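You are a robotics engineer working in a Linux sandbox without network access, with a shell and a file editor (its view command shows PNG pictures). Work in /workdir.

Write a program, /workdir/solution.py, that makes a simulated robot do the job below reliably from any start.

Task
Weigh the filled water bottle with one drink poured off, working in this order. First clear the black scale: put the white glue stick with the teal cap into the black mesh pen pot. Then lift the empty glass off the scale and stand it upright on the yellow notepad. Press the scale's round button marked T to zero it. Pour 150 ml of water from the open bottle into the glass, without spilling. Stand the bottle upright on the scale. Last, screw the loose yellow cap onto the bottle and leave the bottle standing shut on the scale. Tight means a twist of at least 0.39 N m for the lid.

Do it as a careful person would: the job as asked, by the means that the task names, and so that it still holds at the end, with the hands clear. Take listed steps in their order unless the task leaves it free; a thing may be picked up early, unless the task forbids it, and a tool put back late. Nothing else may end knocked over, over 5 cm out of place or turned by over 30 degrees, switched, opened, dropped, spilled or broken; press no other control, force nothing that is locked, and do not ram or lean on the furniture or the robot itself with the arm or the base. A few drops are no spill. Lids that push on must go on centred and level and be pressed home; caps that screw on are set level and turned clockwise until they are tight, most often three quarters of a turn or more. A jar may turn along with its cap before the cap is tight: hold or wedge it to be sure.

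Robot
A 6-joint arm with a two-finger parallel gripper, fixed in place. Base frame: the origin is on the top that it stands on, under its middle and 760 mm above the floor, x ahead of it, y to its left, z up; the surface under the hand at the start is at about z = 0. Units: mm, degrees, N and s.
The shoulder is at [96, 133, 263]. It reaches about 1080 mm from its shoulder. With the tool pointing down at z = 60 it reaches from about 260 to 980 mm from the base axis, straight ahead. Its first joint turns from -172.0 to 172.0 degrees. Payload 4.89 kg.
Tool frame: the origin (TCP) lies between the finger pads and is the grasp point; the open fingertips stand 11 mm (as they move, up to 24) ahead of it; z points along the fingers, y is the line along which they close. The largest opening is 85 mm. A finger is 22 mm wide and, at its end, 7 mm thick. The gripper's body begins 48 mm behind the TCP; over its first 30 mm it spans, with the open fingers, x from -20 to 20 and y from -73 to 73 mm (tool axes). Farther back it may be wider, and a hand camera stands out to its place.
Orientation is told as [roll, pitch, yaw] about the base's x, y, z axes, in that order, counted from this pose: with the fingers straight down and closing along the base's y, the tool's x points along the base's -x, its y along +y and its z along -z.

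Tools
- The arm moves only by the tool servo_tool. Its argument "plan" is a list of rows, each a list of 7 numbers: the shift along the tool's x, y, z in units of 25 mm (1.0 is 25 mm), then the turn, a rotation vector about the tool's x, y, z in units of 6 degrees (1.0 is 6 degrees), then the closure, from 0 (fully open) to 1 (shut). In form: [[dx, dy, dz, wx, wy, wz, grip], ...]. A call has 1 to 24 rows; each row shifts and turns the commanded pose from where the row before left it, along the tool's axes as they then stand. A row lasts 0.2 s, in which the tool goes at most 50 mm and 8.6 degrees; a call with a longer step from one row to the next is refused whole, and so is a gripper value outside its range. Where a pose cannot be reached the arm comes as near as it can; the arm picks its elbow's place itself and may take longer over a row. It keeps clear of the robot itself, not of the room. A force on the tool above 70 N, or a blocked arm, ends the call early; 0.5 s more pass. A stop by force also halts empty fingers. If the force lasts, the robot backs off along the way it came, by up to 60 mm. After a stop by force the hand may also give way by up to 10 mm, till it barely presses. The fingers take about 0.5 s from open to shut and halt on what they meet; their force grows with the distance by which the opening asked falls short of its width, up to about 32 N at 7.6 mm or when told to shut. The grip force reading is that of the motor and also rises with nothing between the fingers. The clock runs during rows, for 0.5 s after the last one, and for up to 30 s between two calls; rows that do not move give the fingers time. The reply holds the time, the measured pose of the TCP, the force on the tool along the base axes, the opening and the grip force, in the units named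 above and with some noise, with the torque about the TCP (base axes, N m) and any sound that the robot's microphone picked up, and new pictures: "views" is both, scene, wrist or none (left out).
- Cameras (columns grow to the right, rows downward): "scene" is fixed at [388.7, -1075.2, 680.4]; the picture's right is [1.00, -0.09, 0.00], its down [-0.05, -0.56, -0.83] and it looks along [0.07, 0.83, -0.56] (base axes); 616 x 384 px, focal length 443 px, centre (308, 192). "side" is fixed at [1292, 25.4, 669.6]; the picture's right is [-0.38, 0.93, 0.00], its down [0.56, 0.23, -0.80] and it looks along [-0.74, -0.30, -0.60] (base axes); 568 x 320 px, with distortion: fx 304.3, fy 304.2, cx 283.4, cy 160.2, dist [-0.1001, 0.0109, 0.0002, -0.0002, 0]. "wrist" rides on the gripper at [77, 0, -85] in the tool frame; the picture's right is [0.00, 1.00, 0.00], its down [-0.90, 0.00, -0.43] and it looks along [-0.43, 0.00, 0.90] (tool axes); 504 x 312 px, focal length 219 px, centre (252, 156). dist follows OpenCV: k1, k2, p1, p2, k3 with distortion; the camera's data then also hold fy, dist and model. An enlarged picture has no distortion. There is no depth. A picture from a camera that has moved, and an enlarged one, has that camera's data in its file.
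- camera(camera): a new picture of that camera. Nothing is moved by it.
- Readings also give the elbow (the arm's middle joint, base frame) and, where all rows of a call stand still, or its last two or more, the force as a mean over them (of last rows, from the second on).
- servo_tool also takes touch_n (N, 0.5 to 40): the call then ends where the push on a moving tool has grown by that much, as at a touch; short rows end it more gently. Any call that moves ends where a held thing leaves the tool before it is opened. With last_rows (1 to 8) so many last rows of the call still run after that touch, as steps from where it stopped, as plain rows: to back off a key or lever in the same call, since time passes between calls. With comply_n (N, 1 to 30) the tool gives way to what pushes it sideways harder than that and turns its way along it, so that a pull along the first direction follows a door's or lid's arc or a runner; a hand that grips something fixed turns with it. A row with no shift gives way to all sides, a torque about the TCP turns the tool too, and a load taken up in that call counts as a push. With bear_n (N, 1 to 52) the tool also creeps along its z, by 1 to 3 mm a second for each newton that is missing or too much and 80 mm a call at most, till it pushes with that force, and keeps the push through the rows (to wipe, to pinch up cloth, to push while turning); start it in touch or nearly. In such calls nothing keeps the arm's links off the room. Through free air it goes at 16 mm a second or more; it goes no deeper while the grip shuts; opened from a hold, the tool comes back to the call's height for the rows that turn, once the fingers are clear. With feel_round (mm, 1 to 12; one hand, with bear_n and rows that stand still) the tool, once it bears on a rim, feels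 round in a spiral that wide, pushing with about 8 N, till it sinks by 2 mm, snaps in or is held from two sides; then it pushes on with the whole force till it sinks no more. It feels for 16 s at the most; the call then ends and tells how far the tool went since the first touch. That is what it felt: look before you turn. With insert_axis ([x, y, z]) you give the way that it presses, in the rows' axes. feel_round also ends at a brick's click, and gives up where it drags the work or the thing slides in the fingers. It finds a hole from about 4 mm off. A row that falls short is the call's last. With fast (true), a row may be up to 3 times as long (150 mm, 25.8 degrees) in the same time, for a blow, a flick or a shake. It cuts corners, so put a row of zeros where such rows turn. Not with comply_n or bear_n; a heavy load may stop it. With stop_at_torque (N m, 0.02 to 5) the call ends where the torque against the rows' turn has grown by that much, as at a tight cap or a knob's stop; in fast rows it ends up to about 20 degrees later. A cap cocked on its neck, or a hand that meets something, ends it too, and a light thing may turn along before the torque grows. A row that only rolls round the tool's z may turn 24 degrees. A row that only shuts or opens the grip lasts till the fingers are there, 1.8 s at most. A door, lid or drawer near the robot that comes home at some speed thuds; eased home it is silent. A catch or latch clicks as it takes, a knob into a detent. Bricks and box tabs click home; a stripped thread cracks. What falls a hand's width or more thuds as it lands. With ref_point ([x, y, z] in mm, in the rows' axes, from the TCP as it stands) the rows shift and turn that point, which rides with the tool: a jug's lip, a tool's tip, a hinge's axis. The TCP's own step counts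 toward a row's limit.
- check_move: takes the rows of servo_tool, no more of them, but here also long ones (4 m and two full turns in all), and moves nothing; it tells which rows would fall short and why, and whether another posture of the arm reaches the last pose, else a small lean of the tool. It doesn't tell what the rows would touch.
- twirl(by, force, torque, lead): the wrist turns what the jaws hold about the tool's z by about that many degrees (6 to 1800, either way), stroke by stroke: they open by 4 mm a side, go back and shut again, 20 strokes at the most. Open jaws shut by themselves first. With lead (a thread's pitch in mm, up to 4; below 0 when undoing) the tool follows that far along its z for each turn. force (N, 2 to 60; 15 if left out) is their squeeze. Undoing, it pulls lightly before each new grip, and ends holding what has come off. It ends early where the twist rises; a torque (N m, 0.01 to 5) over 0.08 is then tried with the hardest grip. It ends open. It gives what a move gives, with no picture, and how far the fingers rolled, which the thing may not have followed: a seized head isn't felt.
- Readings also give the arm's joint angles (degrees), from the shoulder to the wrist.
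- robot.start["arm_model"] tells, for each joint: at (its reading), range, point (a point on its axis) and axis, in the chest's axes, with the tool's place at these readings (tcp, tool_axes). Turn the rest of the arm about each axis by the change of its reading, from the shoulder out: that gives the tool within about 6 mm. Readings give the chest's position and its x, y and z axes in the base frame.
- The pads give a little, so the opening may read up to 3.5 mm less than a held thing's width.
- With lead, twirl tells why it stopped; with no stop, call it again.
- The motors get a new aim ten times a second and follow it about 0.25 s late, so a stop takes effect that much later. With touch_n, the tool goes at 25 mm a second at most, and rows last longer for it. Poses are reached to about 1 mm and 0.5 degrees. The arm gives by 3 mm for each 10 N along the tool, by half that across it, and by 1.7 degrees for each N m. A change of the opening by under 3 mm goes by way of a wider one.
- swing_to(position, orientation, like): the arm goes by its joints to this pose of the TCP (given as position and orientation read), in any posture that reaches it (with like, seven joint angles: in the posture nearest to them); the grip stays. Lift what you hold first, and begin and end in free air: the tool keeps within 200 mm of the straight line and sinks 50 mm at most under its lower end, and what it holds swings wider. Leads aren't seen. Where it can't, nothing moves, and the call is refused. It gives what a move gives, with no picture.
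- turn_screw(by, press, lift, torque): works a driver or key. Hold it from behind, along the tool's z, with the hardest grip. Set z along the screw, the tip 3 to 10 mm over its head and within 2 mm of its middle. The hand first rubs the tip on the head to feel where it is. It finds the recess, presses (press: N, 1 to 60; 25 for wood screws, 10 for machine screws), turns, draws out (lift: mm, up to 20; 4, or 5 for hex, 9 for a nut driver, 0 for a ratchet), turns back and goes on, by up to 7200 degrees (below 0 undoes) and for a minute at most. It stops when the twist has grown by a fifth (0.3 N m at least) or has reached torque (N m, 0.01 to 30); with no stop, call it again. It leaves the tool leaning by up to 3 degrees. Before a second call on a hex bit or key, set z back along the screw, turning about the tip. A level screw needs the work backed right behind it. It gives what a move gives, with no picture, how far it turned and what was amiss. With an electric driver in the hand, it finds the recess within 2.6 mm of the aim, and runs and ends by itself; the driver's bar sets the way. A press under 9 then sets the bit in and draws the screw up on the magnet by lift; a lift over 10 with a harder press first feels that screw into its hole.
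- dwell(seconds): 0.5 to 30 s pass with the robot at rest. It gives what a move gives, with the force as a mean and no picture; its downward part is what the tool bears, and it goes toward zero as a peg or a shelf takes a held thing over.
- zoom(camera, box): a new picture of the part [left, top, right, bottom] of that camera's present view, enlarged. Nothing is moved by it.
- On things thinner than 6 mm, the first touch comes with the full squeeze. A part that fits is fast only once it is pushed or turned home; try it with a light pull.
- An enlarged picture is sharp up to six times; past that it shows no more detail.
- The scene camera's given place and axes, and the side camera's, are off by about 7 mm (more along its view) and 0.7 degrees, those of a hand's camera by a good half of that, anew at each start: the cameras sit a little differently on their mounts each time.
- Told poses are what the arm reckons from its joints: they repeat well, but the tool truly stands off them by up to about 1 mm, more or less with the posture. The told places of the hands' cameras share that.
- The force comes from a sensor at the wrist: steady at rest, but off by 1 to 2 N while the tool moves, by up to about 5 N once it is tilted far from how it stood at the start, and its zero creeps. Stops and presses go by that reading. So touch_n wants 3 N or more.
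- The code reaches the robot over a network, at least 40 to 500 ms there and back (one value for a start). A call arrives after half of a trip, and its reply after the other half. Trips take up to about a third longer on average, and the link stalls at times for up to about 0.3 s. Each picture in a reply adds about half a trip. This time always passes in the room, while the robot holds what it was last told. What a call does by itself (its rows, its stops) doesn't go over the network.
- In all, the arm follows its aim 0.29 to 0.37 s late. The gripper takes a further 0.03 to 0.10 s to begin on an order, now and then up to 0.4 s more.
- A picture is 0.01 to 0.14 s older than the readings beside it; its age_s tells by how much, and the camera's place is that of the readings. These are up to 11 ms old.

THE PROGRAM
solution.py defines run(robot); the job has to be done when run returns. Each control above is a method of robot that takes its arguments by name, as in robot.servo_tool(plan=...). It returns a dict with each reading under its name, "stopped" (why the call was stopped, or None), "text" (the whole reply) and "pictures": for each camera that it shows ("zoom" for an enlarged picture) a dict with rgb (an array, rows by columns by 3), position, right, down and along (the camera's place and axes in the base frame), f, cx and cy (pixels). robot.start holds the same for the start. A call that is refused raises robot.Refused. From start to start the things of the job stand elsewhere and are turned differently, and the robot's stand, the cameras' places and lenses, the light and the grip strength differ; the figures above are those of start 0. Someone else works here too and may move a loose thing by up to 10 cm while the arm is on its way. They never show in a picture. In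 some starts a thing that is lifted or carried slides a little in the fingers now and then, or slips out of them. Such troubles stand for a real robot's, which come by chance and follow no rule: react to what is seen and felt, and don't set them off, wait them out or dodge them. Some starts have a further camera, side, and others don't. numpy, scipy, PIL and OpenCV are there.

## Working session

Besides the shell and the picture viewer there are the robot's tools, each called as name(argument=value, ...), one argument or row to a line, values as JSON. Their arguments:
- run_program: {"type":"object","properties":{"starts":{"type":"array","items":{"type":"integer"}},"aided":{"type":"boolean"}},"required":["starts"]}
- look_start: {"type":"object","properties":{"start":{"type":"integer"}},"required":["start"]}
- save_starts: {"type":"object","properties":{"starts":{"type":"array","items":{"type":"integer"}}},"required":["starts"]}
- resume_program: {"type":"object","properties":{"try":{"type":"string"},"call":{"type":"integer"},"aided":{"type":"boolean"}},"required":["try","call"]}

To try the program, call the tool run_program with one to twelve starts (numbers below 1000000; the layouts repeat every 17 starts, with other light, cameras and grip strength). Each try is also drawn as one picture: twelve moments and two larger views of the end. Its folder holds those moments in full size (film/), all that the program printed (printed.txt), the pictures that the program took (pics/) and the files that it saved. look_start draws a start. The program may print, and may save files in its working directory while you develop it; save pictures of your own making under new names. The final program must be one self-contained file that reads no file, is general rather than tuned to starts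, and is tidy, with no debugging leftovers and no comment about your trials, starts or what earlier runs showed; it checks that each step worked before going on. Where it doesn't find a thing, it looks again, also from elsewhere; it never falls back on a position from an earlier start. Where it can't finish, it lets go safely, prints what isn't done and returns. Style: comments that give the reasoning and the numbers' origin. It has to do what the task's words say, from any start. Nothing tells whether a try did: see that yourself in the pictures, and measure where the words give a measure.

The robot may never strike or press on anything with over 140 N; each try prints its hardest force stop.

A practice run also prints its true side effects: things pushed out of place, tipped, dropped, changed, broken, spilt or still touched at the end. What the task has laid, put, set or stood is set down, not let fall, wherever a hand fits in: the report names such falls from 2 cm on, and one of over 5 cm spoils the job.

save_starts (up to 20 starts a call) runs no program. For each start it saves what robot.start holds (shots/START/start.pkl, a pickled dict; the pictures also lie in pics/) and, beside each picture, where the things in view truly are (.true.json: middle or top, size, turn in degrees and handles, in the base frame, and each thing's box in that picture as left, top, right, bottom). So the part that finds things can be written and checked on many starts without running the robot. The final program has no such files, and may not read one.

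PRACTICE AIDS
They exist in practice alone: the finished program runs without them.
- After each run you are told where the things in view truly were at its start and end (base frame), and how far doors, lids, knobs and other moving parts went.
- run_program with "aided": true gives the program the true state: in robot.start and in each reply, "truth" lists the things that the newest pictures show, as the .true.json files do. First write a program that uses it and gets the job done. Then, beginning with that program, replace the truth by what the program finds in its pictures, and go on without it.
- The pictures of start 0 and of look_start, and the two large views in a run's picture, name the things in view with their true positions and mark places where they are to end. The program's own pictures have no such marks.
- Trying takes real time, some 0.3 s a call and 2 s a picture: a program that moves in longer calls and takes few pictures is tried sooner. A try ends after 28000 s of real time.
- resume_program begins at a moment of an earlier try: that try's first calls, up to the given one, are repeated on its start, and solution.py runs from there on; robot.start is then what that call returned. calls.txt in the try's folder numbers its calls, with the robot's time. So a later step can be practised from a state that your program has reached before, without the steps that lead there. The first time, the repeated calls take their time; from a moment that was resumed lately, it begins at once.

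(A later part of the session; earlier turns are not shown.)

```bash
cd /workdir/dev; ls; wc -l src/*; ls ../runs | tail -12
```

```text
a.out
b.out
base0.py
build.sh
cfg_.py
data.py
devlog.py
disp.py
e1.py
e2.py
e3.py
e4.py
e5.py
e6.py
e7.py
e8.py
e_1.py
e_10.py
e_2.py
e_3.py
e_4.py
e_5.py
e_6.py
e_7.py
e_8.py
e_9.py
ed.py
exp_head.py
eye_truth.py
favg.pkl
hooks.py
inj.py
lint.py
mkresume.py
offl.py
pourlib.py
r_.py
refcal.pkl
refcal.py
s1.py
s10.py
s11.py
s12.py
s13.py
s14.py
s15.py
s16.py
s17.py
s18.py
s2.py
s20.py
s21.py
s22.py
s23.py
s3.py
s4.py
s5.py
s6.py
s7.py
s8.py
s9.py
slides.py
src
src_old3
src_old4
src_old5
summ.py
t1.py
t10.py
t11.py
t12.py
t2.py
t3.py
t4.new
t4.new2
t4.out
t4.py
t5.py
t6.py
t7.py
t8.py
t9.py
tr.py
tri.py
tw.py
v1.py
v2.py
v3.py
v4.py
v5.py
v6.py
vz.py
w1.py
w10.py
w2.py
w3.py
w4.py
w5.py
w6.py
w7.py
w8.py
w9.py
x1.py
x2.py
x3.py
x4.py
x5.py
x6.py
   92 src/10_geometry.py
   34 src/15_things.py
   99 src/20_kin.py
   89 src/25_room.py
  206 src/27_paths.py
  226 src/28_ways.py
  108 src/30_arm.py
   96 src/40_views.py
  233 src/42_shapes.py
   64 src/44_stereo.py
  227 src/46_eye.py
  221 src/50_porter.py
  239 src/60_job.py
 1934 total
025_start6
025_start9
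026_start101
026_start103
026_start105
026_start107
026_start110
026_start9
027_start110
027_start112
027_start114
027_start127
```

```bash
cd /workdir/dev; cat src/20_kin.py src/25_room.py src/27_paths.py
```

```text
# --------------------------------------------------------------------------
# The arm's kinematics and shape. Lengths are those of robot.start["arm_model"].
# Joints: base, shoulder, elbow, wrist 1, wrist 2, wrist 3, in degrees as read.
# --------------------------------------------------------------------------

SHOULDER = np.array([60.0, 0.0, 263.0])  # where the first two axes cross
UPPER_ARM, FOREARM, WRIST_SIDE, WRIST_LINK, HAND = 425.0, 392.0, 134.0, 100.0, 242.0
# The model's ranges, a few degrees short of each end, and short of the stretched elbow.
JOINT_LOW = np.array([-165.0, -90.0, 10.0, -60.0, -165.0, -171.0])
JOINT_HIGH = np.array([165.0, 107.0, 158.0, 268.0, 165.0, 171.0])
WRIST_LOCK = 0.25  # sine of wrist 2 below which wrists 1 and 3 line up and would spin


def arm_frames(joints):
    """Points and directions of the links for an array of joint sets."""
    q1, q2, q3, q4, q5, q6 = np.radians(np.atleast_2d(joints)).T[:, :, None]
    out = np.hstack([np.cos(q1), np.sin(q1), 0 * q1])
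    left = np.cross(UP, out)

    def in_plane(angle):
        return out * np.sin(angle) + UP * np.cos(angle)

    elbow = SHOULDER + UPPER_ARM * in_plane(q2)
    wrist1 = elbow + FOREARM * in_plane(q2 + q3)
    link = in_plane(q2 + q3 - q4 + np.pi / 2)
    z = in_plane(q2 + q3 - q4 + np.pi) * np.sin(q5) + left * np.cos(q5)
    x = -link * np.cos(q6) - np.cross(z, link) * np.sin(q6)
    tcp = wrist1 + WRIST_SIDE * left + WRIST_LINK * link + HAND * z
    return dict(left=left, elbow=elbow, wrist1=wrist1, link=link, tcp=tcp,
                axes=np.stack([x, np.cross(z, x), z], axis=2))


def solve_joints(path, flipped):
    """Joint sets (elbow up) along a path, or None if the arm cannot follow it smoothly.

    With the wrist as at the start the arm reaches farthest with the fingers down. Flipped,
    wrist 1 is above the hand, so the hand can lie level close to the desk.
    """
    tcp, axes = np.reshape(path[0], (-1, 3)), np.reshape(path[1], (-1, 3, 3))
    x, z = axes[:, :, 0], axes[:, :, 2]
    centre = tcp - HAND * z - SHOULDER
    radius = np.hypot(centre[:, 0], centre[:, 1])
    if radius.min() < WRIST_SIDE + 40:
        return None
    q1 = np.arctan2(centre[:, 1], centre[:, 0]) - np.arcsin(WRIST_SIDE / radius)
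    out = np.stack([np.cos(q1), np.sin(q1), 0 * q1], axis=1)
    sign = -1.0 if flipped else 1.0
    q5 = sign * np.arccos(np.clip(np.sum(z * np.cross(UP, out), axis=1), -1, 1))
    pitch = np.arctan2(-sign * z[:, 2], sign * np.sum(z * out, axis=1))
    link = out * np.sin(pitch)[:, None] + UP * np.cos(pitch)[:, None]
    wrist1 = centre - WRIST_LINK * link
    ahead, high = np.sum(wrist1 * out, axis=1), wrist1[:, 2]
    bend = (ahead ** 2 + high ** 2 - UPPER_ARM ** 2 - FOREARM ** 2) / (2 * UPPER_ARM * FOREARM)
    if np.abs(bend).max() > 1 or np.abs(np.sin(q5)).min() < WRIST_LOCK:
        return None
    q3 = np.arccos(bend)
    q2 = np.arctan2(ahead, high) - np.arctan2(FOREARM * np.sin(q3), UPPER_ARM + FOREARM * bend)
    q6 = np.arctan2(-np.sum(x * np.cross(z, link), axis=1), -np.sum(x * link, axis=1))
    joints = np.degrees(np.stack([q1, q2, q3, q2 + q3 + np.pi / 2 - pitch, q5, q6], axis=1))
    joints[:, 3] = (joints[:, 3] + 76) % 360 - 76  # the gap in its range lies at -76
    jumps = len(joints) > 1 and np.abs(np.diff(joints, axis=0)).max() > 25
    return None if jumps or (joints < JOINT_LOW).any() or (joints > JOINT_HIGH).any() else joints


def fingertip(opening):
    """How far the tips stand ahead of the TCP: they swing on 57 mm links, from 11 to 24 mm."""
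    return math.sqrt(57.0 ** 2 - (opening / 2 - 6) ** 2) - 33.3


WRIST_BALLS, BODY_BALLS = 7, 11  # how many of the balls below stand for the wrist, the hand's body


def hand_balls(opening):
    """Balls (x, y, z, radius; tool axes) round the gripper, its camera and the last link."""
    tip, half = fingertip(opening), opening / 2
    balls = [(83, 0, -95, 21), (55, 0, -108, 13), (-42, 0, -100, 20), (-42, 0, -122, 20),
             (0, 0, -70, 25)] + [(0, 0, z, 43) for z in range(-108, -270, -32)]
    for side in (-1, 1):
        balls += [(5, side * (half + 3), tip - 6, 7), (-5, side * (half + 3), tip - 6, 7),
                  (0, side * (half + 5), tip - 20, 12), (0, side * (half + 8), tip - 38, 15),
                  (0, side * (half / 2 + 31), tip - 60, 20), (0, side * 50, -72, 24)]
    return np.array(balls, float)


def arm_balls(joints, carried):
    """Centres (set, ball, 3) and radii of the arm's links and of balls that ride on the tool."""
    f = arm_frames(joints)
    side = f["wrist1"] + WRIST_SIDE * f["left"]
    links = [(SHOULDER + (f["elbow"] - SHOULDER) * s + 138 * f["left"], 64) for s in (.5, .75)]
    links += [(f["elbow"] + s * f["left"], 72) for s in (0, 70, 140)]
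    links += [(f["elbow"] + (f["wrist1"] - f["elbow"]) * s, 54) for s in np.arange(1, 8) / 8]
    links += [(f["elbow"] + (f["wrist1"] - f["elbow"]) * 1.04, 58)]
    links += [(f["wrist1"] + s * f["left"], 52) for s in (-20, 30, 80)]
    links += [(side + s * f["link"], 50) for s in (-20, 20, 60)]
    riding = f["tcp"][:, None] + np.einsum("nij,mj->nmi", f["axes"], carried[:, :3])
    return (np.concatenate([np.stack([c for c, _ in links], axis=1), riding], axis=1),
            np.concatenate([[r for _, r in links], carried[:, 3]]))


class Room:
    """Where things stand, and how closely a planned path passes them."""

    # The robot's own column and the mast on its stand, as (x, y, radius, top), and the stand.
    FIXED = [(60, 0, 85, 330), (-81, -160, 45, 1500)]
    STAND_MIDDLE, STAND_HALF = np.array([15.0, -22.0, 50.0]), np.array([150.0, 170.0, 50.0])
    WINDOW = 250.0  # y of the window's grille, which the elbow nears when the arm folds back

    def __init__(self):
        self.feet = {}       # thing -> its foot
        self.turns = {}      # thing -> bearing of its shorter side, or of its top if it lies
        self.tilts = {}      # thing -> its tilt
        self.upset = set()   # things that may have fallen over
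        self.spares = []     # places on the desk to which a fallen cap may be brought
        self.clutter = None  # search tree of points on everything else that stands up

    def on_scale(self, place, height):
        yaw = self.turns["scale"]
        return (at_height(self.feet["scale"], height)
                + place[0] * heading(yaw) + place[1] * heading(yaw + 90))

    def cap_on_bottle(self):
        return self.feet["cap"][2] > BOTTLE_HEIGHT - CAP_HEIGHT

    def within(self, name, size, places):
        """Whether (x, y) places lie on the scale or the pad, given its size."""
        yaw = self.turns[name]
        local = (places - self.feet[name][:2]) @ turn(UP, yaw)[:2, :2]
        return (np.abs(local) <= np.divide(size, 2)).all(axis=-1)

    def ground(self, name, places, tilt):
        """The height at which a thing would rest at (x, y) places; NaN where another stands."""
        heights = np.zeros(len(places))
        if name in BULK:
            for base, size, height in (("scale", SCALE_SIZE, SCALE_HEIGHT),
                                       ("pad", PAD_SIZE, PAD_HEIGHT)):
                if base in self.feet:
                    heights[self.within(base, size, places)] = height
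        if name == "glass" and "pot" in self.feet:  # their rims look alike
            heights[np.linalg.norm(places - self.feet["pot"][:2], axis=1) < POT_RADIUS] = np.nan
        if name == "cap" and "bottle" in self.feet:
            bottle = self.feet["bottle"]
            heights[np.linalg.norm(places - bottle[:2], axis=1) < 25] = (
                np.nan if tilt else bottle[2] + CAP_TOP - CAP_HEIGHT)
        return heights

    def gaps(self, centres, radii, ignore):
        """Distance of each ball from the nearest obstacle above the desk."""
        box = np.abs(centres - self.STAND_MIDDLE) - self.STAND_HALF
        gap = np.linalg.norm(np.maximum(box, 0), axis=-1) + np.minimum(box.max(axis=-1), 0)
        gap = np.minimum(gap, self.WINDOW - centres[..., 1])
        standing = [(foot[0], foot[1], radius, foot[2] + height)
                    for name, foot in self.feet.items() if name not in ignore
                    for radius, height in BULK.get(name, ())]
        for x, y, radius, top in standing + self.FIXED:
            side = np.hypot(centres[..., 0] - x, centres[..., 1] - y) - radius
            over = centres[..., 2] - top
            gap = np.minimum(gap, np.hypot(np.maximum(side, 0), np.maximum(over, 0))
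                             + np.minimum(np.maximum(side, over), 0))
        if self.clutter is not None:
            gap = np.minimum(gap, self.clutter.query(centres, distance_upper_bound=115)[0])
        return gap - radii

    def clearance(self, path, flipped, opening, load=(), ignore=()):
        """Least gap at each pose of a path in mm; minus infinity if the arm cannot follow it.

        `load` holds balls round a carried thing. Only the links and the gripper's body are
        tested against the desk itself, since fingers and load are meant to go down to it.
        """
        joints = solve_joints(path, flipped)
        if joints is None:
            return np.array([-math.inf])
        carried = np.vstack([hand_balls(opening), np.reshape(load, (-1, 4))])
        centres, radii = arm_balls(joints, carried)
        links = len(radii) - len(carried)
        body = slice(0, links + BODY_BALLS)
        arm = slice(0, links - WRIST_BALLS)
        front = np.r_[links:links + BODY_BALLS - 4, links + BODY_BALLS:len(radii)]
        itself = (np.linalg.norm(centres[:, arm, None] - centres[:, None, front], axis=-1)
                  - radii[arm, None] - radii[front])
        gaps = np.min([self.gaps(centres[:, 2:], radii[2:], ignore).min(axis=1),
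                       (centres[:, body, 2] - radii[body]).min(axis=1),
                       itself.min(axis=(1, 2)) + 10], axis=0)
        if "scale" in self.feet:  # beside it, the fingertips would catch on its edge
            caught = self.within("scale", np.add(SCALE_SIZE, 18), centres[..., :2])
            gaps[(caught & (centres[..., 2] < SCALE_HEIGHT)).any(axis=1)] = -1
        return gaps


# --------------------------------------------------------------------------
# Planning
# --------------------------------------------------------------------------

AMPLE = 35.0  # a gap in mm beyond which more room is worth nothing
TIGHT = 3.0   # the least gap that is driven at all; the balls are already generous

# How an upright thing is held: the tool's lean, the distance from the thing's top down to the
# grasp, how far that lies ahead of the TCP, a price in mm of clearance for awkward holds, the
# tool's roll and the wrist's posture. With an `end` of 180, a lying thing's foot counts as its top.
Hold = namedtuple("Hold", "lean depth ahead price camera_on_top flipped end",
                  defaults=(0, 0, 0, 0, False, False, 0))
# One stop of the hand: it looks from the first pose of the path `inward`, works at its last
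# pose and leaves by `outward`. `key` tells the same visit again once the target is seen better.
# A load that is put down only to be taken up anew is left as `rest`: (foot, bearing, tilt).
Visit = namedtuple("Visit", "inward outward key rest", defaults=(None,))
# A kind of stop at the thing `target`. ways(room, hold, azimuth) lists its visits from one side;
# `opening` is the widest that the fingers are there.
Stage = namedtuple("Stage", "target ways opening")
# A thing to be carried: its holds, load(hold) giving balls round it, the width at which the
# fingers meet it, and its stages, of which the first takes it up.
Errand = namedtuple("Errand", "name holds load width stages")


def joint_path(start, end):
    frames = arm_frames(np.linspace(start, end, int(np.abs(end - start).max() / 2) + 2))
    return frames["tcp"], frames["axes"]


def level_path(start, end, long_way):
    """Path that turns the tool about the vertical only, the wrist circling the robot's column."""
    ends = np.array([p - HAND * axes[:, 2] - SHOULDER for p, axes in (start, end)])
    swing = wrap(bearing(ends[1]) - bearing(ends[0]))
    spin = wrap(bearing((end[1] @ start[1].T)[:, 0]) - swing)
    spin += swing - (math.copysign(360, spin) if long_way else 0)
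    share = np.linspace(0, 1, int(max(np.linalg.norm(ends[1] - ends[0]) / 12, abs(spin) / 2)) + 2)
    radius = np.interp(share, [0, 1], np.hypot(ends[:, 0], ends[:, 1]))
    angle = np.radians(bearing(ends[0]) + swing * share)
    centre = np.stack([radius * np.cos(angle), radius * np.sin(angle),
                       np.interp(share, [0, 1], ends[:, 2])], axis=1)
    axes = Rotation.from_rotvec(np.outer(share * spin, UP), degrees=True).as_matrix() @ start[1]
    return centre + SHOULDER + HAND * axes[:, :, 2], axes


def best_route(room, start, end, flipped, opening, load=(), ignore=()):
    """The best of a few up, across and down routes: (clearance, path).

    A load goes as low as it can and the tool keeps its lean, so that the load stays upright.
    An empty hand, or one that has to turn its load over, prefers to pass above the bottle's height.
    """
    best, best_merit = (-math.inf, None), -math.inf
    level = len(load) > 0 and start[1][2] @ end[1][2] > 0.95
    for height in (0, 150, 200, 260, 320, 380, 440, 520) if level else (290, 380, 460, 540, 0):
        a, b = [(at_height(p, max(p[2], height)), axes) for p, axes in (start, end)]
        if level:
            crossings = [level_path(a, b, long_way) for long_way in (False, True)]
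        else:
            joints = [solve_joints(pose, flipped) for pose in (a, b)]
            if joints[0] is None or joints[1] is None:
                continue
            crossings = [joint_path(joints[0][0], joints[1][0])]
        for crossing in crossings:
            path = chain(straight(start, a), crossing, straight(b, end))
            gaps = np.minimum(room.clearance(path, flipped, opening, load, ignore), AMPLE)
            # All routes share their ends, which may be the tightest places; so the mean counts too.
            merit = gaps.min() + gaps.mean()
            if merit > best_merit + 3:  # a later route has to be worth it
                best, best_merit = (gaps.min(), path), merit
        if best[0] >= AMPLE:
            break
    return best


def visit_clearance(room, errand, stage, hold, visit):
    """The stage's own target and the carried thing are no obstacles: the visit is made for them."""
    ignore = (errand.name, stage.target)
    load = () if stage.target == errand.name else errand.load(hold)
    gap = room.clearance(visit.inward, hold.flipped, stage.opening, load, ignore).min()
    if gap < TIGHT:
        return gap
    return min(gap, room.clearance(visit.outward, hold.flipped, stage.opening, (), ignore).min())


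def clear_visits(room, errand, stage, hold):
    """The ways to make one stop, from all round: [(score, joints at work, visit)]."""
    found = []
    for azimuth in range(-180, 180, 10):
        for visit in stage.ways(room, hold, azimuth):
            joints = solve_joints(visit.inward, hold.flipped)
            gap = -math.inf if joints is None else visit_clearance(room, errand, stage, hold, visit)
            if gap > TIGHT:
                # Among clear ways prefer a square wrist, far from its lock and its ends.
                strain = 3 * abs(math.cos(math.radians(joints[-1, 4]))) + abs(joints[-1, 5]) / 90
                found.append((min(gap, AMPLE) - strain, joints[0], visit))
    return found


def rated(combination):
    """Visits in a row: (their worst score, a factor for the way between them, the visits).

    Turning the load needlessly takes time; half a turn of any joint costs 15 % of the score.
    """
    scores, joints, visits = zip(*combination)
    turning = np.abs(np.diff(joints, axis=0)).max(axis=1).sum()
    return 0.9 * min(scores) + 0.1 * sum(scores) / len(scores), 1 - turning / 1200, list(visits)


def plan_errand(room, errand, holds, first=0, start=None):
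    """Choose a hold and a visit for each stage so that the worst gap is as wide as it can be.

    With the thing in the hand, it begins at stage `first` and pose `start`.
    Returns (errand, hold, visits), or None if there is no clear way.
    """
    best_score, best = -math.inf, None
    for hold in sorted(holds, key=lambda h: h.price):
        if best_score >= AMPLE - 6 - hold.price:
            break
        options, legs = [], {}
        for stage in errand.stages[first:]:
            options.append(clear_visits(room, errand, stage, hold) if all(options) else [])
        ranked = sorted(map(rated, itertools.product(*options)), key=lambda r: -r[0] * r[1])
        for score, factor, visits in ranked[:60]:
            for index, visit in enumerate(visits):
                leave = pose_of(visits[index - 1].outward, -1) if index else start
                if leave is not None and score * factor - hold.price > best_score + 1:
                    leg = (index, visits[index - 1].key if index else None, visit.key)
                    if leg not in legs:
                        legs[leg] = best_route(room, leave, pose_of(visit.inward, 0), hold.flipped,
                                               errand.width, errand.load(hold), (errand.name,))[0]
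                    score = min(score, legs[leg] if legs[leg] > TIGHT else -math.inf)
            if score * factor - hold.price > best_score + 1:
                best_score, best = score * factor - hold.price, (errand, hold, visits)
    return best


def hold_axes(hold, azimuth):
    return tool_axes(azimuth, hold.lean, hold.camera_on_top)


def grasp_at(top, hold, azimuth):
    """The tool's pose on an upright thing whose top is at `top`."""
    axes = hold_axes(hold, azimuth)
    return top - hold.depth * UP - hold.ahead * axes[:, 2], axes


def upright_load(hold, balls):
    """Balls round an upright thing, given as (depth below its top, radius), in tool axes."""
    position, axes = grasp_at(0, hold, 0)
    return np.array([[*(axes.T @ (-depth * UP - position)), radius] for depth, radius in balls])


def backed_off(pose, by):
    """The pose drawn back along the fingers, which keeps what was between them in view."""
    return shifted(pose, -by * pose[1][:, 2])


def tumbled(pose, about, azimuth):
    """The pose turned about a point by the quarter turn that lays an upright thing to `azimuth`."""
    quarter = turn(heading(azimuth + 90), 90)
    return about + quarter @ (pose[0] - about), quarter @ pose[1]


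def can_reach(room, name, grasp, opening):
    """Whether a thing that is put down for this grasp can be taken up again with room to spare."""
    path = through(backed_off(grasp, 100), grasp, shifted(grasp, (SIZES[name][1] + 50) * UP))
    return room.clearance(path, False, opening, (), (name,)).min() > 2 * TIGHT


def lying_grasp(name, foot, top_bearing, hold):
    """A lying thing is held as if it stood, so that it can be set down upright."""
    radius, length = SIZES[name]
    middle, azimuth = foot + radius * UP, top_bearing + hold.end
    return tumbled(grasp_at(middle + length / 2 * UP, hold, azimuth), middle, azimuth)


def lying_errands(standing, holds, opening):
    """Errands for a thing that has fallen over: straight to its place, or else onto the pad.

    The first needs a grasp near one end, which may be out of reach or blocked. For the second
    any grasp will do, and it lays the thing so that the first can be done from there.
    """
    name, length = standing.name, SIZES[standing.name][1]

    def take(lift):
        def ways(room, hold, key):
            if key == 0:
                grasp = lying_grasp(name, room.feet[name], room.turns[name], hold)
                yield Visit(straight(backed_off(grasp, 85), grasp),
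                            straight(grasp, shifted(grasp, lift * UP)), key)
        return Stage(name, ways, opening)

    def lay(room, hold, azimuth):
        foot = at_height(room.feet["pad"], PAD_HEIGHT)
        if can_reach(room, name, lying_grasp(name, foot, azimuth, holds[0]), opening):
            down = lying_grasp(name, foot, azimuth, hold)
            yield Visit(straight(shifted(down, 45 * UP), down),
                        straight(down, backed_off(down, 70)), azimuth, (foot, azimuth, 90))

    across = [holds[0]._replace(lean=lean, depth=share * length, price=(90 - lean) / 6,
                                camera_on_top=on_top, end=end)
              for lean in (90, 70, 50) for share in (0.5, 0.3, 0.7)
              for on_top in (False, True) for end in (0, 180)]
    return [standing._replace(holds=holds, stages=[take(length + 50), standing.stages[1]]),
            standing._replace(holds=across, stages=[take(45), Stage("pad", lay, opening)])]
```

```bash
cd /workdir/dev; cat src/28_ways.py src/30_arm.py src/50_porter.py
```

```text
# ---- the glue stick ----

# A far pot is reached only with a leaning hand. The more it leans, the nearer to its top the
# stick must be held, or the fingers would meet the pot's rim before the stick is down.
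STICK_GRASPS = ((0, 10), (15, 10), (30, 10), (45, 4), (55, 2), (63, 2))
# The fingertips stand 23 mm ahead of the TCP here. They pass a standing stick's axis by 12 mm,
# a lying one's by 3 mm, which keeps their corners off the desk.
STICK_HOLDS = [Hold(lean, depth, 11.5, lean / 6 + (2 if on_top == (lean < 40) else 0), on_top)
               for lean, depth in STICK_GRASPS for on_top in (False, True)]
LYING_STICK_HOLDS = [  # it may go in either way up, but is better seen with its cap on top
    Hold(lean, depth, 20.0, abs(lean - 45) / 6 + 4 * on_top + end / 30, on_top, end=end)
    for lean, depth in STICK_GRASPS[2:] for on_top in (False, True) for end in (0, 180)]


def stick_load(hold):
    return upright_load(hold, [(depth, 15) for depth in (12, 36, 60, 84)])


def take_stick(room, hold, azimuth):
    grasp = grasp_at(room.feet["stick"] + STICK_HEIGHT * UP, hold, azimuth)
    look = backed_off(grasp, 80 / math.cos(math.radians(hold.lean)) ** 0.5)
    yield Visit(straight(look, grasp), straight(grasp, shifted(grasp, 35 * UP)), azimuth)


def put_stick(room, hold, azimuth):
    # With a far pot, 8 mm off its middle towards the robot gains reach and still fits.
    nearer = 8 * heading(azimuth) if hold.lean > 40 else 0
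    down = grasp_at(room.feet["pot"] + (POT_FLOOR + STICK_HEIGHT) * UP - nearer, hold, azimuth)
    over = shifted(down, (POT_HEIGHT + 35) * UP)
    # From straight above, a leaning hand would have the pot outside its camera's view.
    look = shifted(over, -130 * math.tan(math.radians(min(hold.lean, 55))) * heading(azimuth))
    yield Visit(through(look, over, down), straight(down, shifted(down, 70 * UP)), azimuth)


STICK = Errand("stick", STICK_HOLDS, stick_load, 2 * STICK_RADIUS,
               [Stage("stick", take_stick, 52.0), Stage("pot", put_stick, 36.0)])

# ---- the glass ----

GLASS_HOLDS = [Hold(lean, 14.0, price=lean / 6) for lean in (0, 15, 28, 40)]
LYING_GLASS_HOLDS = [Hold(lean, 14.0, price=4 * on_top, camera_on_top=on_top)
                     for lean in (30, 45, 60) for on_top in (False, True)]


def glass_load(hold):
    return upright_load(hold, [(20, 44), (60, 44)])


def take_glass(room, hold, azimuth):
    grasp = grasp_at(room.feet["glass"] + GLASS_HEIGHT * UP, hold, azimuth)
    yield Visit(straight(backed_off(grasp, 85), grasp),
                straight(grasp, shifted(grasp, 30 * UP)), azimuth)


def put_glass(room, hold, azimuth):
    down = grasp_at(room.feet["pad"] + (PAD_HEIGHT + GLASS_HEIGHT) * UP, hold, azimuth)
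    over = shifted(down, 45 * UP)
    look = shifted(over, 30 * UP - 100 * math.tan(math.radians(hold.lean)) * heading(azimuth))
    yield Visit(through(look, over, down), straight(down, backed_off(down, 85)), azimuth)


GLASS = Errand("glass", GLASS_HOLDS, glass_load, 2 * GLASS_RADIUS,
               [Stage("glass", take_glass, 85.0), Stage("pad", put_glass, 85.0)])

# ---- the scale's button ----


def press_button(room, hold, azimuth):
    touch = (room.on_scale(BUTTON, BUTTON_HEIGHT + fingertip(0)), hold_axes(hold, azimuth))
    over = shifted(touch, 90 * UP)
    yield Visit(straight(over, touch), straight(touch, over), azimuth)


TARE = Errand("scale", [Hold()], lambda hold: (), 0.0, [Stage("scale", press_button, 0.0)])

# ---- the bottle ----

# Held from the side on its label, a little above its centre of mass. A hand that dips by 10 to
# 20 degrees keeps the wrist over the things on the desk; with more, the palm would touch.
BOTTLE_HOLDS = [Hold(lean, 95.0, 0, price + (0 if flipped else 2), True, flipped)
                for lean, price in ((70, 0), (80, 3)) for flipped in (True, False)]
# Tipped to POUR_TILT degrees, the bottle has lost DRINK of its 400 ml. The stream dies away
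# slowly, so tipping it a second time gives DRIBBLE ml more, and FLOW ml for each further degree.
POUR_TILT, STEEPEST_POUR = 85.45, 89.0
DRINK, DRIBBLE, FLOW = 150.0, 7.0, 20.0
BOTTLE_LIFT = 70.0  # it still clears the scale after sliding down to its neck


def bottle_load(hold):
    return upright_load(hold, [(13, 18), (41, 25), (73, 34), (113, 34), (153, 34), (188, 36)])


def beside_bottle(foot, hold, azimuth):
    """Paths to the grasp of a standing bottle: the empty hand's, and down with the bottle."""
    grasp = grasp_at(foot + BOTTLE_HEIGHT * UP, hold, azimuth)
    before = shifted(backed_off(grasp, 85), 20 * UP)
    return (through(shifted(before, 110 * UP), before, grasp),
            straight(shifted(grasp, BOTTLE_LIFT * UP), grasp))


def take_bottle(room, hold, azimuth):
    empty, loaded = beside_bottle(room.feet["bottle"], hold, azimuth)
    yield Visit(empty, backwards(loaded), azimuth)


def put_bottle(room, hold, azimuth):
    empty, loaded = beside_bottle(room.on_scale(PAN, SCALE_HEIGHT), hold, azimuth)
    yield Visit(loaded, backwards(empty), azimuth)


def pour_path(glass, toward, axes, lip, tilts):
    """Poses that tip the bottle towards `toward`, its lip as low over the glass as is safe.

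    `lip` is the way from the TCP to the middle of the mouth while the bottle is upright. The
    lip ends 12 mm short of the glass's middle, since the stream leaps forward. The bottle's
    outline stays 14 mm from the rim and 45 mm over the desk, and it starts beside the glass.
    """
    ahead, tilts = heading(toward), np.asarray(tilts, float)
    sin, cos = np.sin(np.radians(tilts))[:, None], np.cos(np.radians(tilts))[:, None]
    short = 12 + 70 * np.clip(1 - tilts[:, None] / 65, 0, 1) ** 1.5
    height = np.linspace(0, BOTTLE_HEIGHT, 72)
    along, out = height - BOTTLE_HEIGHT, np.interp(height, *BOTTLE_OUTLINE.T) - LIP_RADIUS
    outside = np.maximum(short - along * sin - out * cos - GLASS_RADIUS, 0)
    floor = np.where(outside < 14, glass[2] + GLASS_HEIGHT
                     + np.sqrt(np.maximum(14 ** 2 - outside ** 2, 0)), 45.0)
    lowest = (floor - along * cos + out * sin).max(axis=1)
    edge = at_height(glass, 0) - short * ahead + np.outer(lowest, UP)
    tipped = Rotation.from_rotvec(np.outer(tilts, np.cross(UP, ahead)), degrees=True).as_matrix()
    return edge - tipped @ (lip + LIP_RADIUS * ahead), tipped @ axes


def tilt_range(start, end):
    return np.linspace(start, end, int(abs(end - start) / 2.5) + 2)


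def pour_out(room, hold, azimuth):
    # Tipping to either side puts one finger under the bottle, so it cannot pivot in the grip.
    for side in (-90, 90):
        path = pour_path(room.feet["glass"], azimuth + side, hold_axes(hold, azimuth),
                         hold.depth * UP, tilt_range(0, STEEPEST_POUR))
        beside = pose_of(path, 0)
        # From `beside`, or with a flatter hand, a finger hides the glass.
        look = (beside[0] + 20 * UP - 90 * heading(azimuth) - 35 * heading(azimuth + side),
                tool_axes(azimuth, min(hold.lean, 70), hold.camera_on_top))
        yield Visit(chain(straight(look, beside), path), straight(beside, look), (azimuth, side))


BOTTLE = Errand("bottle", BOTTLE_HOLDS, bottle_load, 60.0, [
    Stage("bottle", take_bottle, 85.0), Stage("glass", pour_out, 60.0),
    Stage("scale", put_bottle, 85.0)])

# ---- the cap ----

CAP_GRIP = 25.5  # the TCP's height over the cap's foot: the fingertips end 3 mm above that foot
CAP_SEAT = BOTTLE_HEIGHT - 6.3  # where the cap's foot rests on the thread before it is turned
CAP_ROOM = 320.0  # degrees of wrist 3 kept free; the thread takes about three quarters of a turn


def cap_load(hold):
    return np.array([[0, 0, CAP_GRIP - CAP_HEIGHT / 2, CAP_RADIUS + 1]])


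def take_cap(room, hold, azimuth):
    grasp = (room.feet["cap"] + CAP_GRIP * UP, hold_axes(hold, azimuth))
    yield Visit(straight(shifted(grasp, 110 * UP), grasp),
                straight(grasp, shifted(grasp, 40 * UP)), azimuth)


def put_cap(room, hold, azimuth):
    seat = (room.feet["bottle"] + (CAP_SEAT + CAP_GRIP) * UP, hold_axes(hold, azimuth))
    joints = solve_joints(seat, False)
    if joints is not None and joints[0, 5] + CAP_ROOM < JOINT_HIGH[5]:
        over = shifted(seat, 70 * UP)
        yield Visit(straight(over, seat), straight(seat, over), azimuth)


def slanted_grasp(foot, tilt, hold, azimuth):
    """A grasp of the cap that leaves it a quarter turn's room: (the cap's middle, the pose).

    The cap sits near a corner of the pads, the one that is lowest while the cap lies flat. The
    fingertips then stay 2 mm off the desk both before and after the turn.
    """
    middle, axes = foot + middle_height("cap", tilt) * UP, hold_axes(hold, azimuth)
    return middle, (middle + axes @ [-6.4 if tilt == 90 else 6.4, 0, -hold.ahead], axes)


def take_fallen_cap(room, hold, azimuth):
    tilt = room.tilts["cap"]
    if tilt != 90 or azimuth == 0:  # on its edge, only its closed side leads straight to upright
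        _, grasp = slanted_grasp(room.feet["cap"], tilt, hold,
                                 room.turns["cap"] + 180 - hold.end if tilt == 90 else azimuth)
        yield Visit(straight(backed_off(grasp, 100), grasp),
                    straight(grasp, backed_off(grasp, 55)), azimuth)


def put_fallen_cap(room, hold, azimuth):
    """Down on a spare place, after a quarter turn towards upright if it needs one."""
    tilt = room.tilts["cap"]
    after = {0: 0, 90: hold.end, 180: 90}[tilt]
    for index, place in enumerate(room.spares):
        if after and not can_reach(room, "cap", slanted_grasp(place, after, hold, azimuth)[1], 46):
            continue
        middle, down = slanted_grasp(place, tilt, hold, azimuth)
        before = shifted(down, 40 * UP)
        rise = middle_height("cap", after) - middle_height("cap", tilt)
        down = shifted(tumbled(down, middle, azimuth), rise * UP) if tilt else down
        yield Visit(through(before, shifted(down, 40 * UP), down),
                    straight(down, backed_off(down, 70)), (azimuth, index),
                    (place, azimuth + 180, after))


CAP = Errand("cap", [Hold()], cap_load, 2 * CAP_RADIUS,
             [Stage("cap", take_cap, 52.0), Stage("bottle", put_cap, 52.0)])
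FALLEN_CAP = CAP._replace(
    holds=[Hold(45, 0, 20.4, end / 6, camera_on_top=True, end=end) for end in (0, 180)],
    stages=[Stage("cap", take_fallen_cap, 46.0), Stage("spare place", put_fallen_cap, 42.0)])

# For each thing the errands to try, in this order, while it stands and once it has fallen over.
# An upright cap may be too close to the bottle for a hand straight above it.
ERRANDS = {"stick": ([STICK], lying_errands(STICK, LYING_STICK_HOLDS, 40.0)),
           "glass": ([GLASS], lying_errands(GLASS, LYING_GLASS_HOLDS, 85.0)),
           "scale": ([TARE], []),
           "bottle": ([BOTTLE], []),
           "cap": ([CAP, FALLEN_CAP], [FALLEN_CAP])}


# --------------------------------------------------------------------------
# Moving the arm
# --------------------------------------------------------------------------

OPEN = 85.5  # the opening that a closure of 0 stands for


class Dropped(Trouble):
    """The thing in the fingers has left them."""


class Arm:
    """The robot's controls in terms of poses and paths in the base frame."""

    def __init__(self, robot):
        self.robot = robot
        self.reading = robot.start
        self.grip = max(0.0, 1 - self.width / OPEN)  # the closure last asked for
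        self.holding = False

    @property
    def pose(self):
        spin = Rotation.from_euler("xyz", self.reading["orientation"], degrees=True)
        return np.array(self.reading["position"], float), spin.as_matrix() @ FINGERS_DOWN

    @property
    def joints(self):
        return np.delete(self.reading["joint angles"], 2)  # the third entry is a dummy

    @property
    def flipped(self):
        return self.joints[4] < 0

    @property
    def width(self):
        return self.reading["width"]

    def call(self, control, **arguments):
        try:
            self.reading = {**self.reading, **getattr(self.robot, control)(**arguments)}
        except self.robot.Refused as reason:
            raise Trouble(f"the robot refused {control}: {reason}") from None
        stopped = self.reading["stopped"]
        empty = self.width < max(OPEN * (1 - self.grip) + 1.2, 8)  # closed as far as was asked
        if self.holding and (empty or "held thing left" in (stopped or "")):
            self.holding = False
            raise Dropped("what was held has left the fingers")
        return stopped

    def rows(self, poses):
        """servo_tool rows that lead from the present pose through the given ones."""
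        plan, (position, axes) = [], self.pose
        for next_position, next_axes in zip(*poses):
            spin = Rotation.from_matrix(axes.T @ next_axes).as_rotvec(degrees=True)
            plan.append([*(axes.T @ (next_position - position) / 25), *(spin / 6), self.grip])
            position, axes = next_position, next_axes
        return np.array(plan).tolist()

    def follow(self, path, speed=200.0, spin=36.0, **options):
        """Run along a path at up to `speed` mm/s and `spin` degrees/s; returns why it stopped.

        Each call eases in and out, so that carried things do not swing or slosh.
        """
        positions, axes = path
        turns = Rotation.from_matrix(axes[:-1].transpose(0, 2, 1) @ axes[1:]).as_rotvec()
        cost = np.maximum(np.linalg.norm(np.diff(positions, axis=0), axis=1) / speed,
                          np.degrees(np.linalg.norm(turns, axis=1)) / spin) / 0.2 + 1e-6
        rows_needed = np.concatenate([[0], np.cumsum(cost)])
        calls = math.ceil(rows_needed[-1] / 20)
        length = rows_needed[-1] / calls
        count = math.ceil(length) + 3
        pace = np.minimum(np.minimum(np.arange(count), np.arange(count)[::-1]) + 1, 4)
        for part in range(calls):
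            marks = (part + np.cumsum(pace) / pace.sum()) * length
            where = np.interp(marks, rows_needed, np.arange(len(positions)))
            index = np.minimum(where.astype(int), len(turns) - 1)
            share = (where - index)[:, None]
            stopped = self.call("servo_tool", plan=self.rows((
                positions[index] + share * (positions[index + 1] - positions[index]),
                axes[index] @ Rotation.from_rotvec(share * turns[index]).as_matrix())), **options)
            if stopped:
                return stopped
        return None

    def move(self, pose, **options):
        return self.follow(straight(self.pose, pose), **options)

    def set_opening(self, opening):
        self.grip = float(np.clip(1 - opening / OPEN, 0, 1))
        self.call("servo_tool", plan=[[0, 0, 0, 0, 0, 0, self.grip]])
        return self.width

    def force(self):
        self.call("dwell", seconds=0.5)
        return np.array(self.reading["mean force"])

    def nudge(self, shift, spin, rest=0):
        """Shift and turn the commanded pose, which under load is not the measured one."""
        axes = self.pose[1]
        row = [*(axes.T @ shift / 50), *(axes.T @ spin / 12), self.grip]
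        return self.call("servo_tool", plan=[row] * 2 + [[0] * 6 + [self.grip]] * rest)

    def swing(self, pose, joints):
        angles = Rotation.from_matrix(pose[1] @ FINGERS_DOWN).as_euler("xyz", degrees=True)
        return self.call("swing_to", position=pose[0].tolist(), orientation=angles.tolist(),
                         like=np.insert(joints, 2, 0.0).tolist())


# --------------------------------------------------------------------------
# Getting about, taking things up and setting them down
# --------------------------------------------------------------------------

# Joint sets between which the wrist is flipped: high over the desk, with the hand level.
TURN_OVER = {False: np.array([-60.0, -5, 100, 0, 25, 0]),
             True: np.array([-60.0, -5, 100, 0, -25, 0])}
# How far before the grasp the last look is taken: the fingertips are then just clear of the thing.
LAST_LOOK = {"stick": 40.0, "glass": 35.0, "bottle": 55.0, "cap": 35.0}


def short_of_end(path, margin):
    """A path that ends in a straight line, without its last `margin` mm."""
    far = np.linalg.norm(path[0] - path[0][-1], axis=1)
    last = int(np.argmax(far <= margin))
    end = path[0][-1] + (path[0][last - 1] - path[0][-1]) * margin / far[last - 1]
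    return chain((path[0][:last], path[1][:last]), ([end], [path[1][-1]]))


class Porter:
    """Moves the hand through the room, looking before each stop and feeling for each touch."""

    def __init__(self, robot):
        self.arm, self.room = Arm(robot), Room()
        self.eye = Eye(self.arm, self.room)
        self.wanted = list(SHAPES)      # the things that the job has to keep track of
        self.errand = self.hold = None  # what is being carried, and how
        self.visits = []                # the planned stops that are still to come
        self.origin = None              # the key of the visit at which the load was taken up

    @property
    def load(self):
        return self.errand.load(self.hold) if self.arm.holding else ()

    # ---- getting about ----

    def drive(self, path, **options):
        """Go straight to the start of a path and along it."""
        stopped = self.arm.follow(chain(straight(self.arm.pose, pose_of(path, 0)), path), **options)
        if stopped:
            raise Trouble(f"the arm was stopped: {stopped}")

    def travel(self, pose, flipped=False):
        """Go to a pose by a clear route, with or without a load."""
        arm = self.arm
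        if flipped != arm.flipped:
            here, there = (arm_frames(TURN_OVER[f]) for f in (arm.flipped, flipped))
            self.travel((here["tcp"][0], here["axes"][0]), arm.flipped)
            arm.swing((there["tcp"][0], there["axes"][0]), TURN_OVER[flipped])
        hand = (flipped, arm.width, self.load, (self.errand.name,) if arm.holding else ())
        gap, path = best_route(self.room, arm.pose, pose, *hand)
        # From a place that is already tight, any route will do that gets no tighter.
        if path is None or gap < min(0, self.room.clearance(arm.pose, *hand)[0] - 2):
            raise Trouble("there is no clear route for the arm")
        self.drive(path, speed=150 if arm.holding else 220, spin=25 if arm.holding else 38)

    def feel_down(self, pose, beyond=8.0, touch=3.5):
        """Go down to `pose` until something is touched; returns how far above it that was.

        The arm stops a third of a second late, so the last 8 mm are taken slowly.
        """
        arm = self.arm
        for height, speed in ((8, 20), (-beyond, 8)):
            if arm.move(shifted(pose, height * UP), speed=speed, touch_n=touch):
                return arm.pose[0][2] - pose[0][2]
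        return -math.inf

    # ---- looking round ----

    def views_along(self, row):
        views = []
        for pose in row:
            self.travel(pose)
            views.append(self.eye.shoot())
        return views

    def look_round(self):
        """Find all wanted things afresh. The first time also learns the camera and the clutter."""
        eye, room = self.eye, self.room
        self.arm.set_opening(OPEN)
        fresh = room.clutter is None
        rows = [self.views_along(row)
                for row in DESK_ROWS[:1] + (OUTWARD_ROWS if fresh else []) + DESK_ROWS[1:]]
        if eye.wood is None:
            eye.calibrate(rows[0])
        rows = [[eye.prepared(view) for view in row] for row in rows]
        if fresh:
            eye.find_all(rows[0] + rows[-1], LANDMARKS)
            eye.level(rows[0], rows[-1])
        elif "stick" in self.wanted and eye.stick_in_pot(rows[0] + rows[-1]):
            self.wanted.remove("stick")
        missing = eye.find_all(rows[0] + rows[-1], self.wanted)
        for view in rows[0] + rows[-1]:
            view.maps.clear()  # they take much memory
        if missing:
            views = [eye.prepared(view) for row in OTHER_ROWS for view in self.views_along(row)]
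            missing = eye.find_all(views, missing)
        if missing:
            raise Lost(f"not to be found: {', '.join(missing)}")
        if fresh:
            places = np.linspace(at_height(room.feet["cap"], 0), room.feet["scale"], 8)[:4]
            room.spares = places[~room.within("pad", np.add(PAD_SIZE, 70), places[:, :2])]
            room.clutter = cKDTree(clutter_points(
                [[eye.prepared(view) for view in row] for row in rows], room))

    def moved(self, name):
        """Look at a thing from here and note its place; returns how far that changed."""
        room = self.room
        foot, tilt = room.feet[name], room.tilts[name]
        # The glass in the hand hides little, the other loads all that lies behind them.
        self.eye.check(name, self.load if self.arm.holding and self.errand.name != "glass" else ())
        return apart(foot, room.feet[name]) if room.tilts[name] == tilt else math.inf

    # ---- errands ----

    def aimed(self, index, key):
        """The visit known by `key` of the errand's stage, aimed at where its target was seen."""
        ways = self.errand.stages[index].ways(self.room, self.hold, np.ravel(key)[0])
        return next(visit for visit in ways if visit.key == key)

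    def plan(self, name, index):
        """Plan the rest of the errand in hand, or a whole one that suits how the thing rests."""
        arm, room = self.arm, self.room
        if arm.holding:
            plans = [plan_errand(room, self.errand, [self.hold], index, arm.pose)]
        else:
            plans = (plan_errand(room, errand, errand.holds)
                     for errand in ERRANDS[name][room.tilts[name] != 0])
        plan = next(filter(None, plans), None)
        if plan is None:
            raise Trouble(f"there is no clear way to handle the {name}")
        self.errand, self.hold, self.visits = plan

    def arrive(self, name, index, look=True):
        """Go to where a stage begins and look at its target; returns the visit to be made."""
        for _ in range(4):
            if index == 0 or not self.visits:
                self.plan(name, index)
            stage = self.errand.stages[index]
            if index == 0:
                self.arm.set_opening(stage.opening)
            self.travel(pose_of(self.visits[0].inward, 0), self.hold.flipped)
            if not look or self.moved(stage.target) < 12:
                return self.aimed(index, self.visits.pop(0).key)
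            self.visits = []  # it has been moved, so another side may now be the clear one
        raise Lost(f"the {stage.target} does not stay where it is seen")

    def grasp(self, name):
        arm, visit = self.arm, self.arrive(name, 0)
        self.drive(short_of_end(visit.inward, LAST_LOOK[name]), speed=100)
        if self.moved(name) > 8:
            raise Lost(f"the {name} was moved while the hand came near")
        visit = self.aimed(0, visit.key)
        grasp = pose_of(visit.inward, -1)
        arm.move(pose_of(short_of_end(visit.inward, LAST_LOOK[name] - 3), -1), speed=25)
        if arm.move(grasp, speed=25, touch_n=5):
            if math.dist(arm.pose[0], grasp[0]) > 14:
                raise Trouble(f"the fingers met something on their way to the {name}")
            arm.move(backed_off(arm.pose, 4), speed=25)  # it lies on something, a little higher
            visit = visit._replace(outward=shifted(visit.outward, arm.pose[0] - grasp[0]))
        if abs(arm.set_opening(0) - self.errand.width) > 5:
            raise Trouble(f"the fingers did not close on the {name}")
        if name in ("stick", "cap"):  # about 14 N; the full squeeze would fling them if they slid
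            arm.set_opening(arm.width - 2.5)
        arm.holding, self.origin = True, visit.key
        self.room.upset.discard(name)
        self.drive(visit.outward, speed=50, spin=25)

    def take(self, name):
        """Take a thing so that it can go to its place. A fallen one may need several grasps."""
        room = self.room
        for _ in range(5):
            self.grasp(name)
            if self.visits[0].rest is None:
                return
            visit = self.arrive(name, 1, look=False)
            self.set_down(visit)
            room.upset.add(name)
            room.feet[name], room.turns[name], room.tilts[name] = visit.rest
        raise Trouble(f"the {name} does not come upright")

    def let_go(self, opening):
        self.arm.holding = False
        self.arm.set_opening(opening)

    def set_down(self, visit, slack=22.0, beyond=8.0):
        """Lower the load until it rests, let go and leave. It may hang `slack` mm lower by now."""
        name, stage = self.errand.name, self.errand.stages[-1]
        above = short_of_end(visit.inward, slack + 8)
        self.drive(above, speed=80, spin=25)
        height = self.feel_down(pose_of(visit.inward, -1), beyond)
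        if not -beyond < height < slack:
            self.drive(straight(self.arm.pose, pose_of(above, -1)))
            raise Trouble(f"the {name} did not come to rest on the {stage.target}")
        self.let_go(stage.opening)
        self.drive(shifted(visit.outward, max(height, 0) * UP), speed=60)

    def free_hand(self):
        """After trouble: put any load back where it came from, open the fingers and back off."""
        arm, room = self.arm, self.room
        if self.errand is None:
            return
        name = self.errand.name
        if arm.holding:
            if name == "bottle":  # it may have stood at the desk's very edge
                room.feet[name] = room.feet[name] - 15 * heading(bearing(room.feet[name]))
            with contextlib.suppress(Dropped):
                lift = self.aimed(0, self.origin).outward
                self.travel(pose_of(lift, -1), arm.flipped)
                self.feel_down(pose_of(lift, 0), beyond=25)
        if name in FALLEN and name in self.wanted:  # it is now somewhere under the hand
            room.upset.add(name)
            room.feet[name], room.turns[name] = at_height(arm.pose[0], 0), None
        self.let_go(self.errand.stages[0].opening)
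        path = straight(arm.pose, backed_off(arm.pose, 90))
        gaps = room.clearance(path, arm.flipped, arm.width, (), (name,))
        if gaps.min() > min(0, gaps[0] - 2):
            arm.follow(path, speed=60)
        self.errand = None
```

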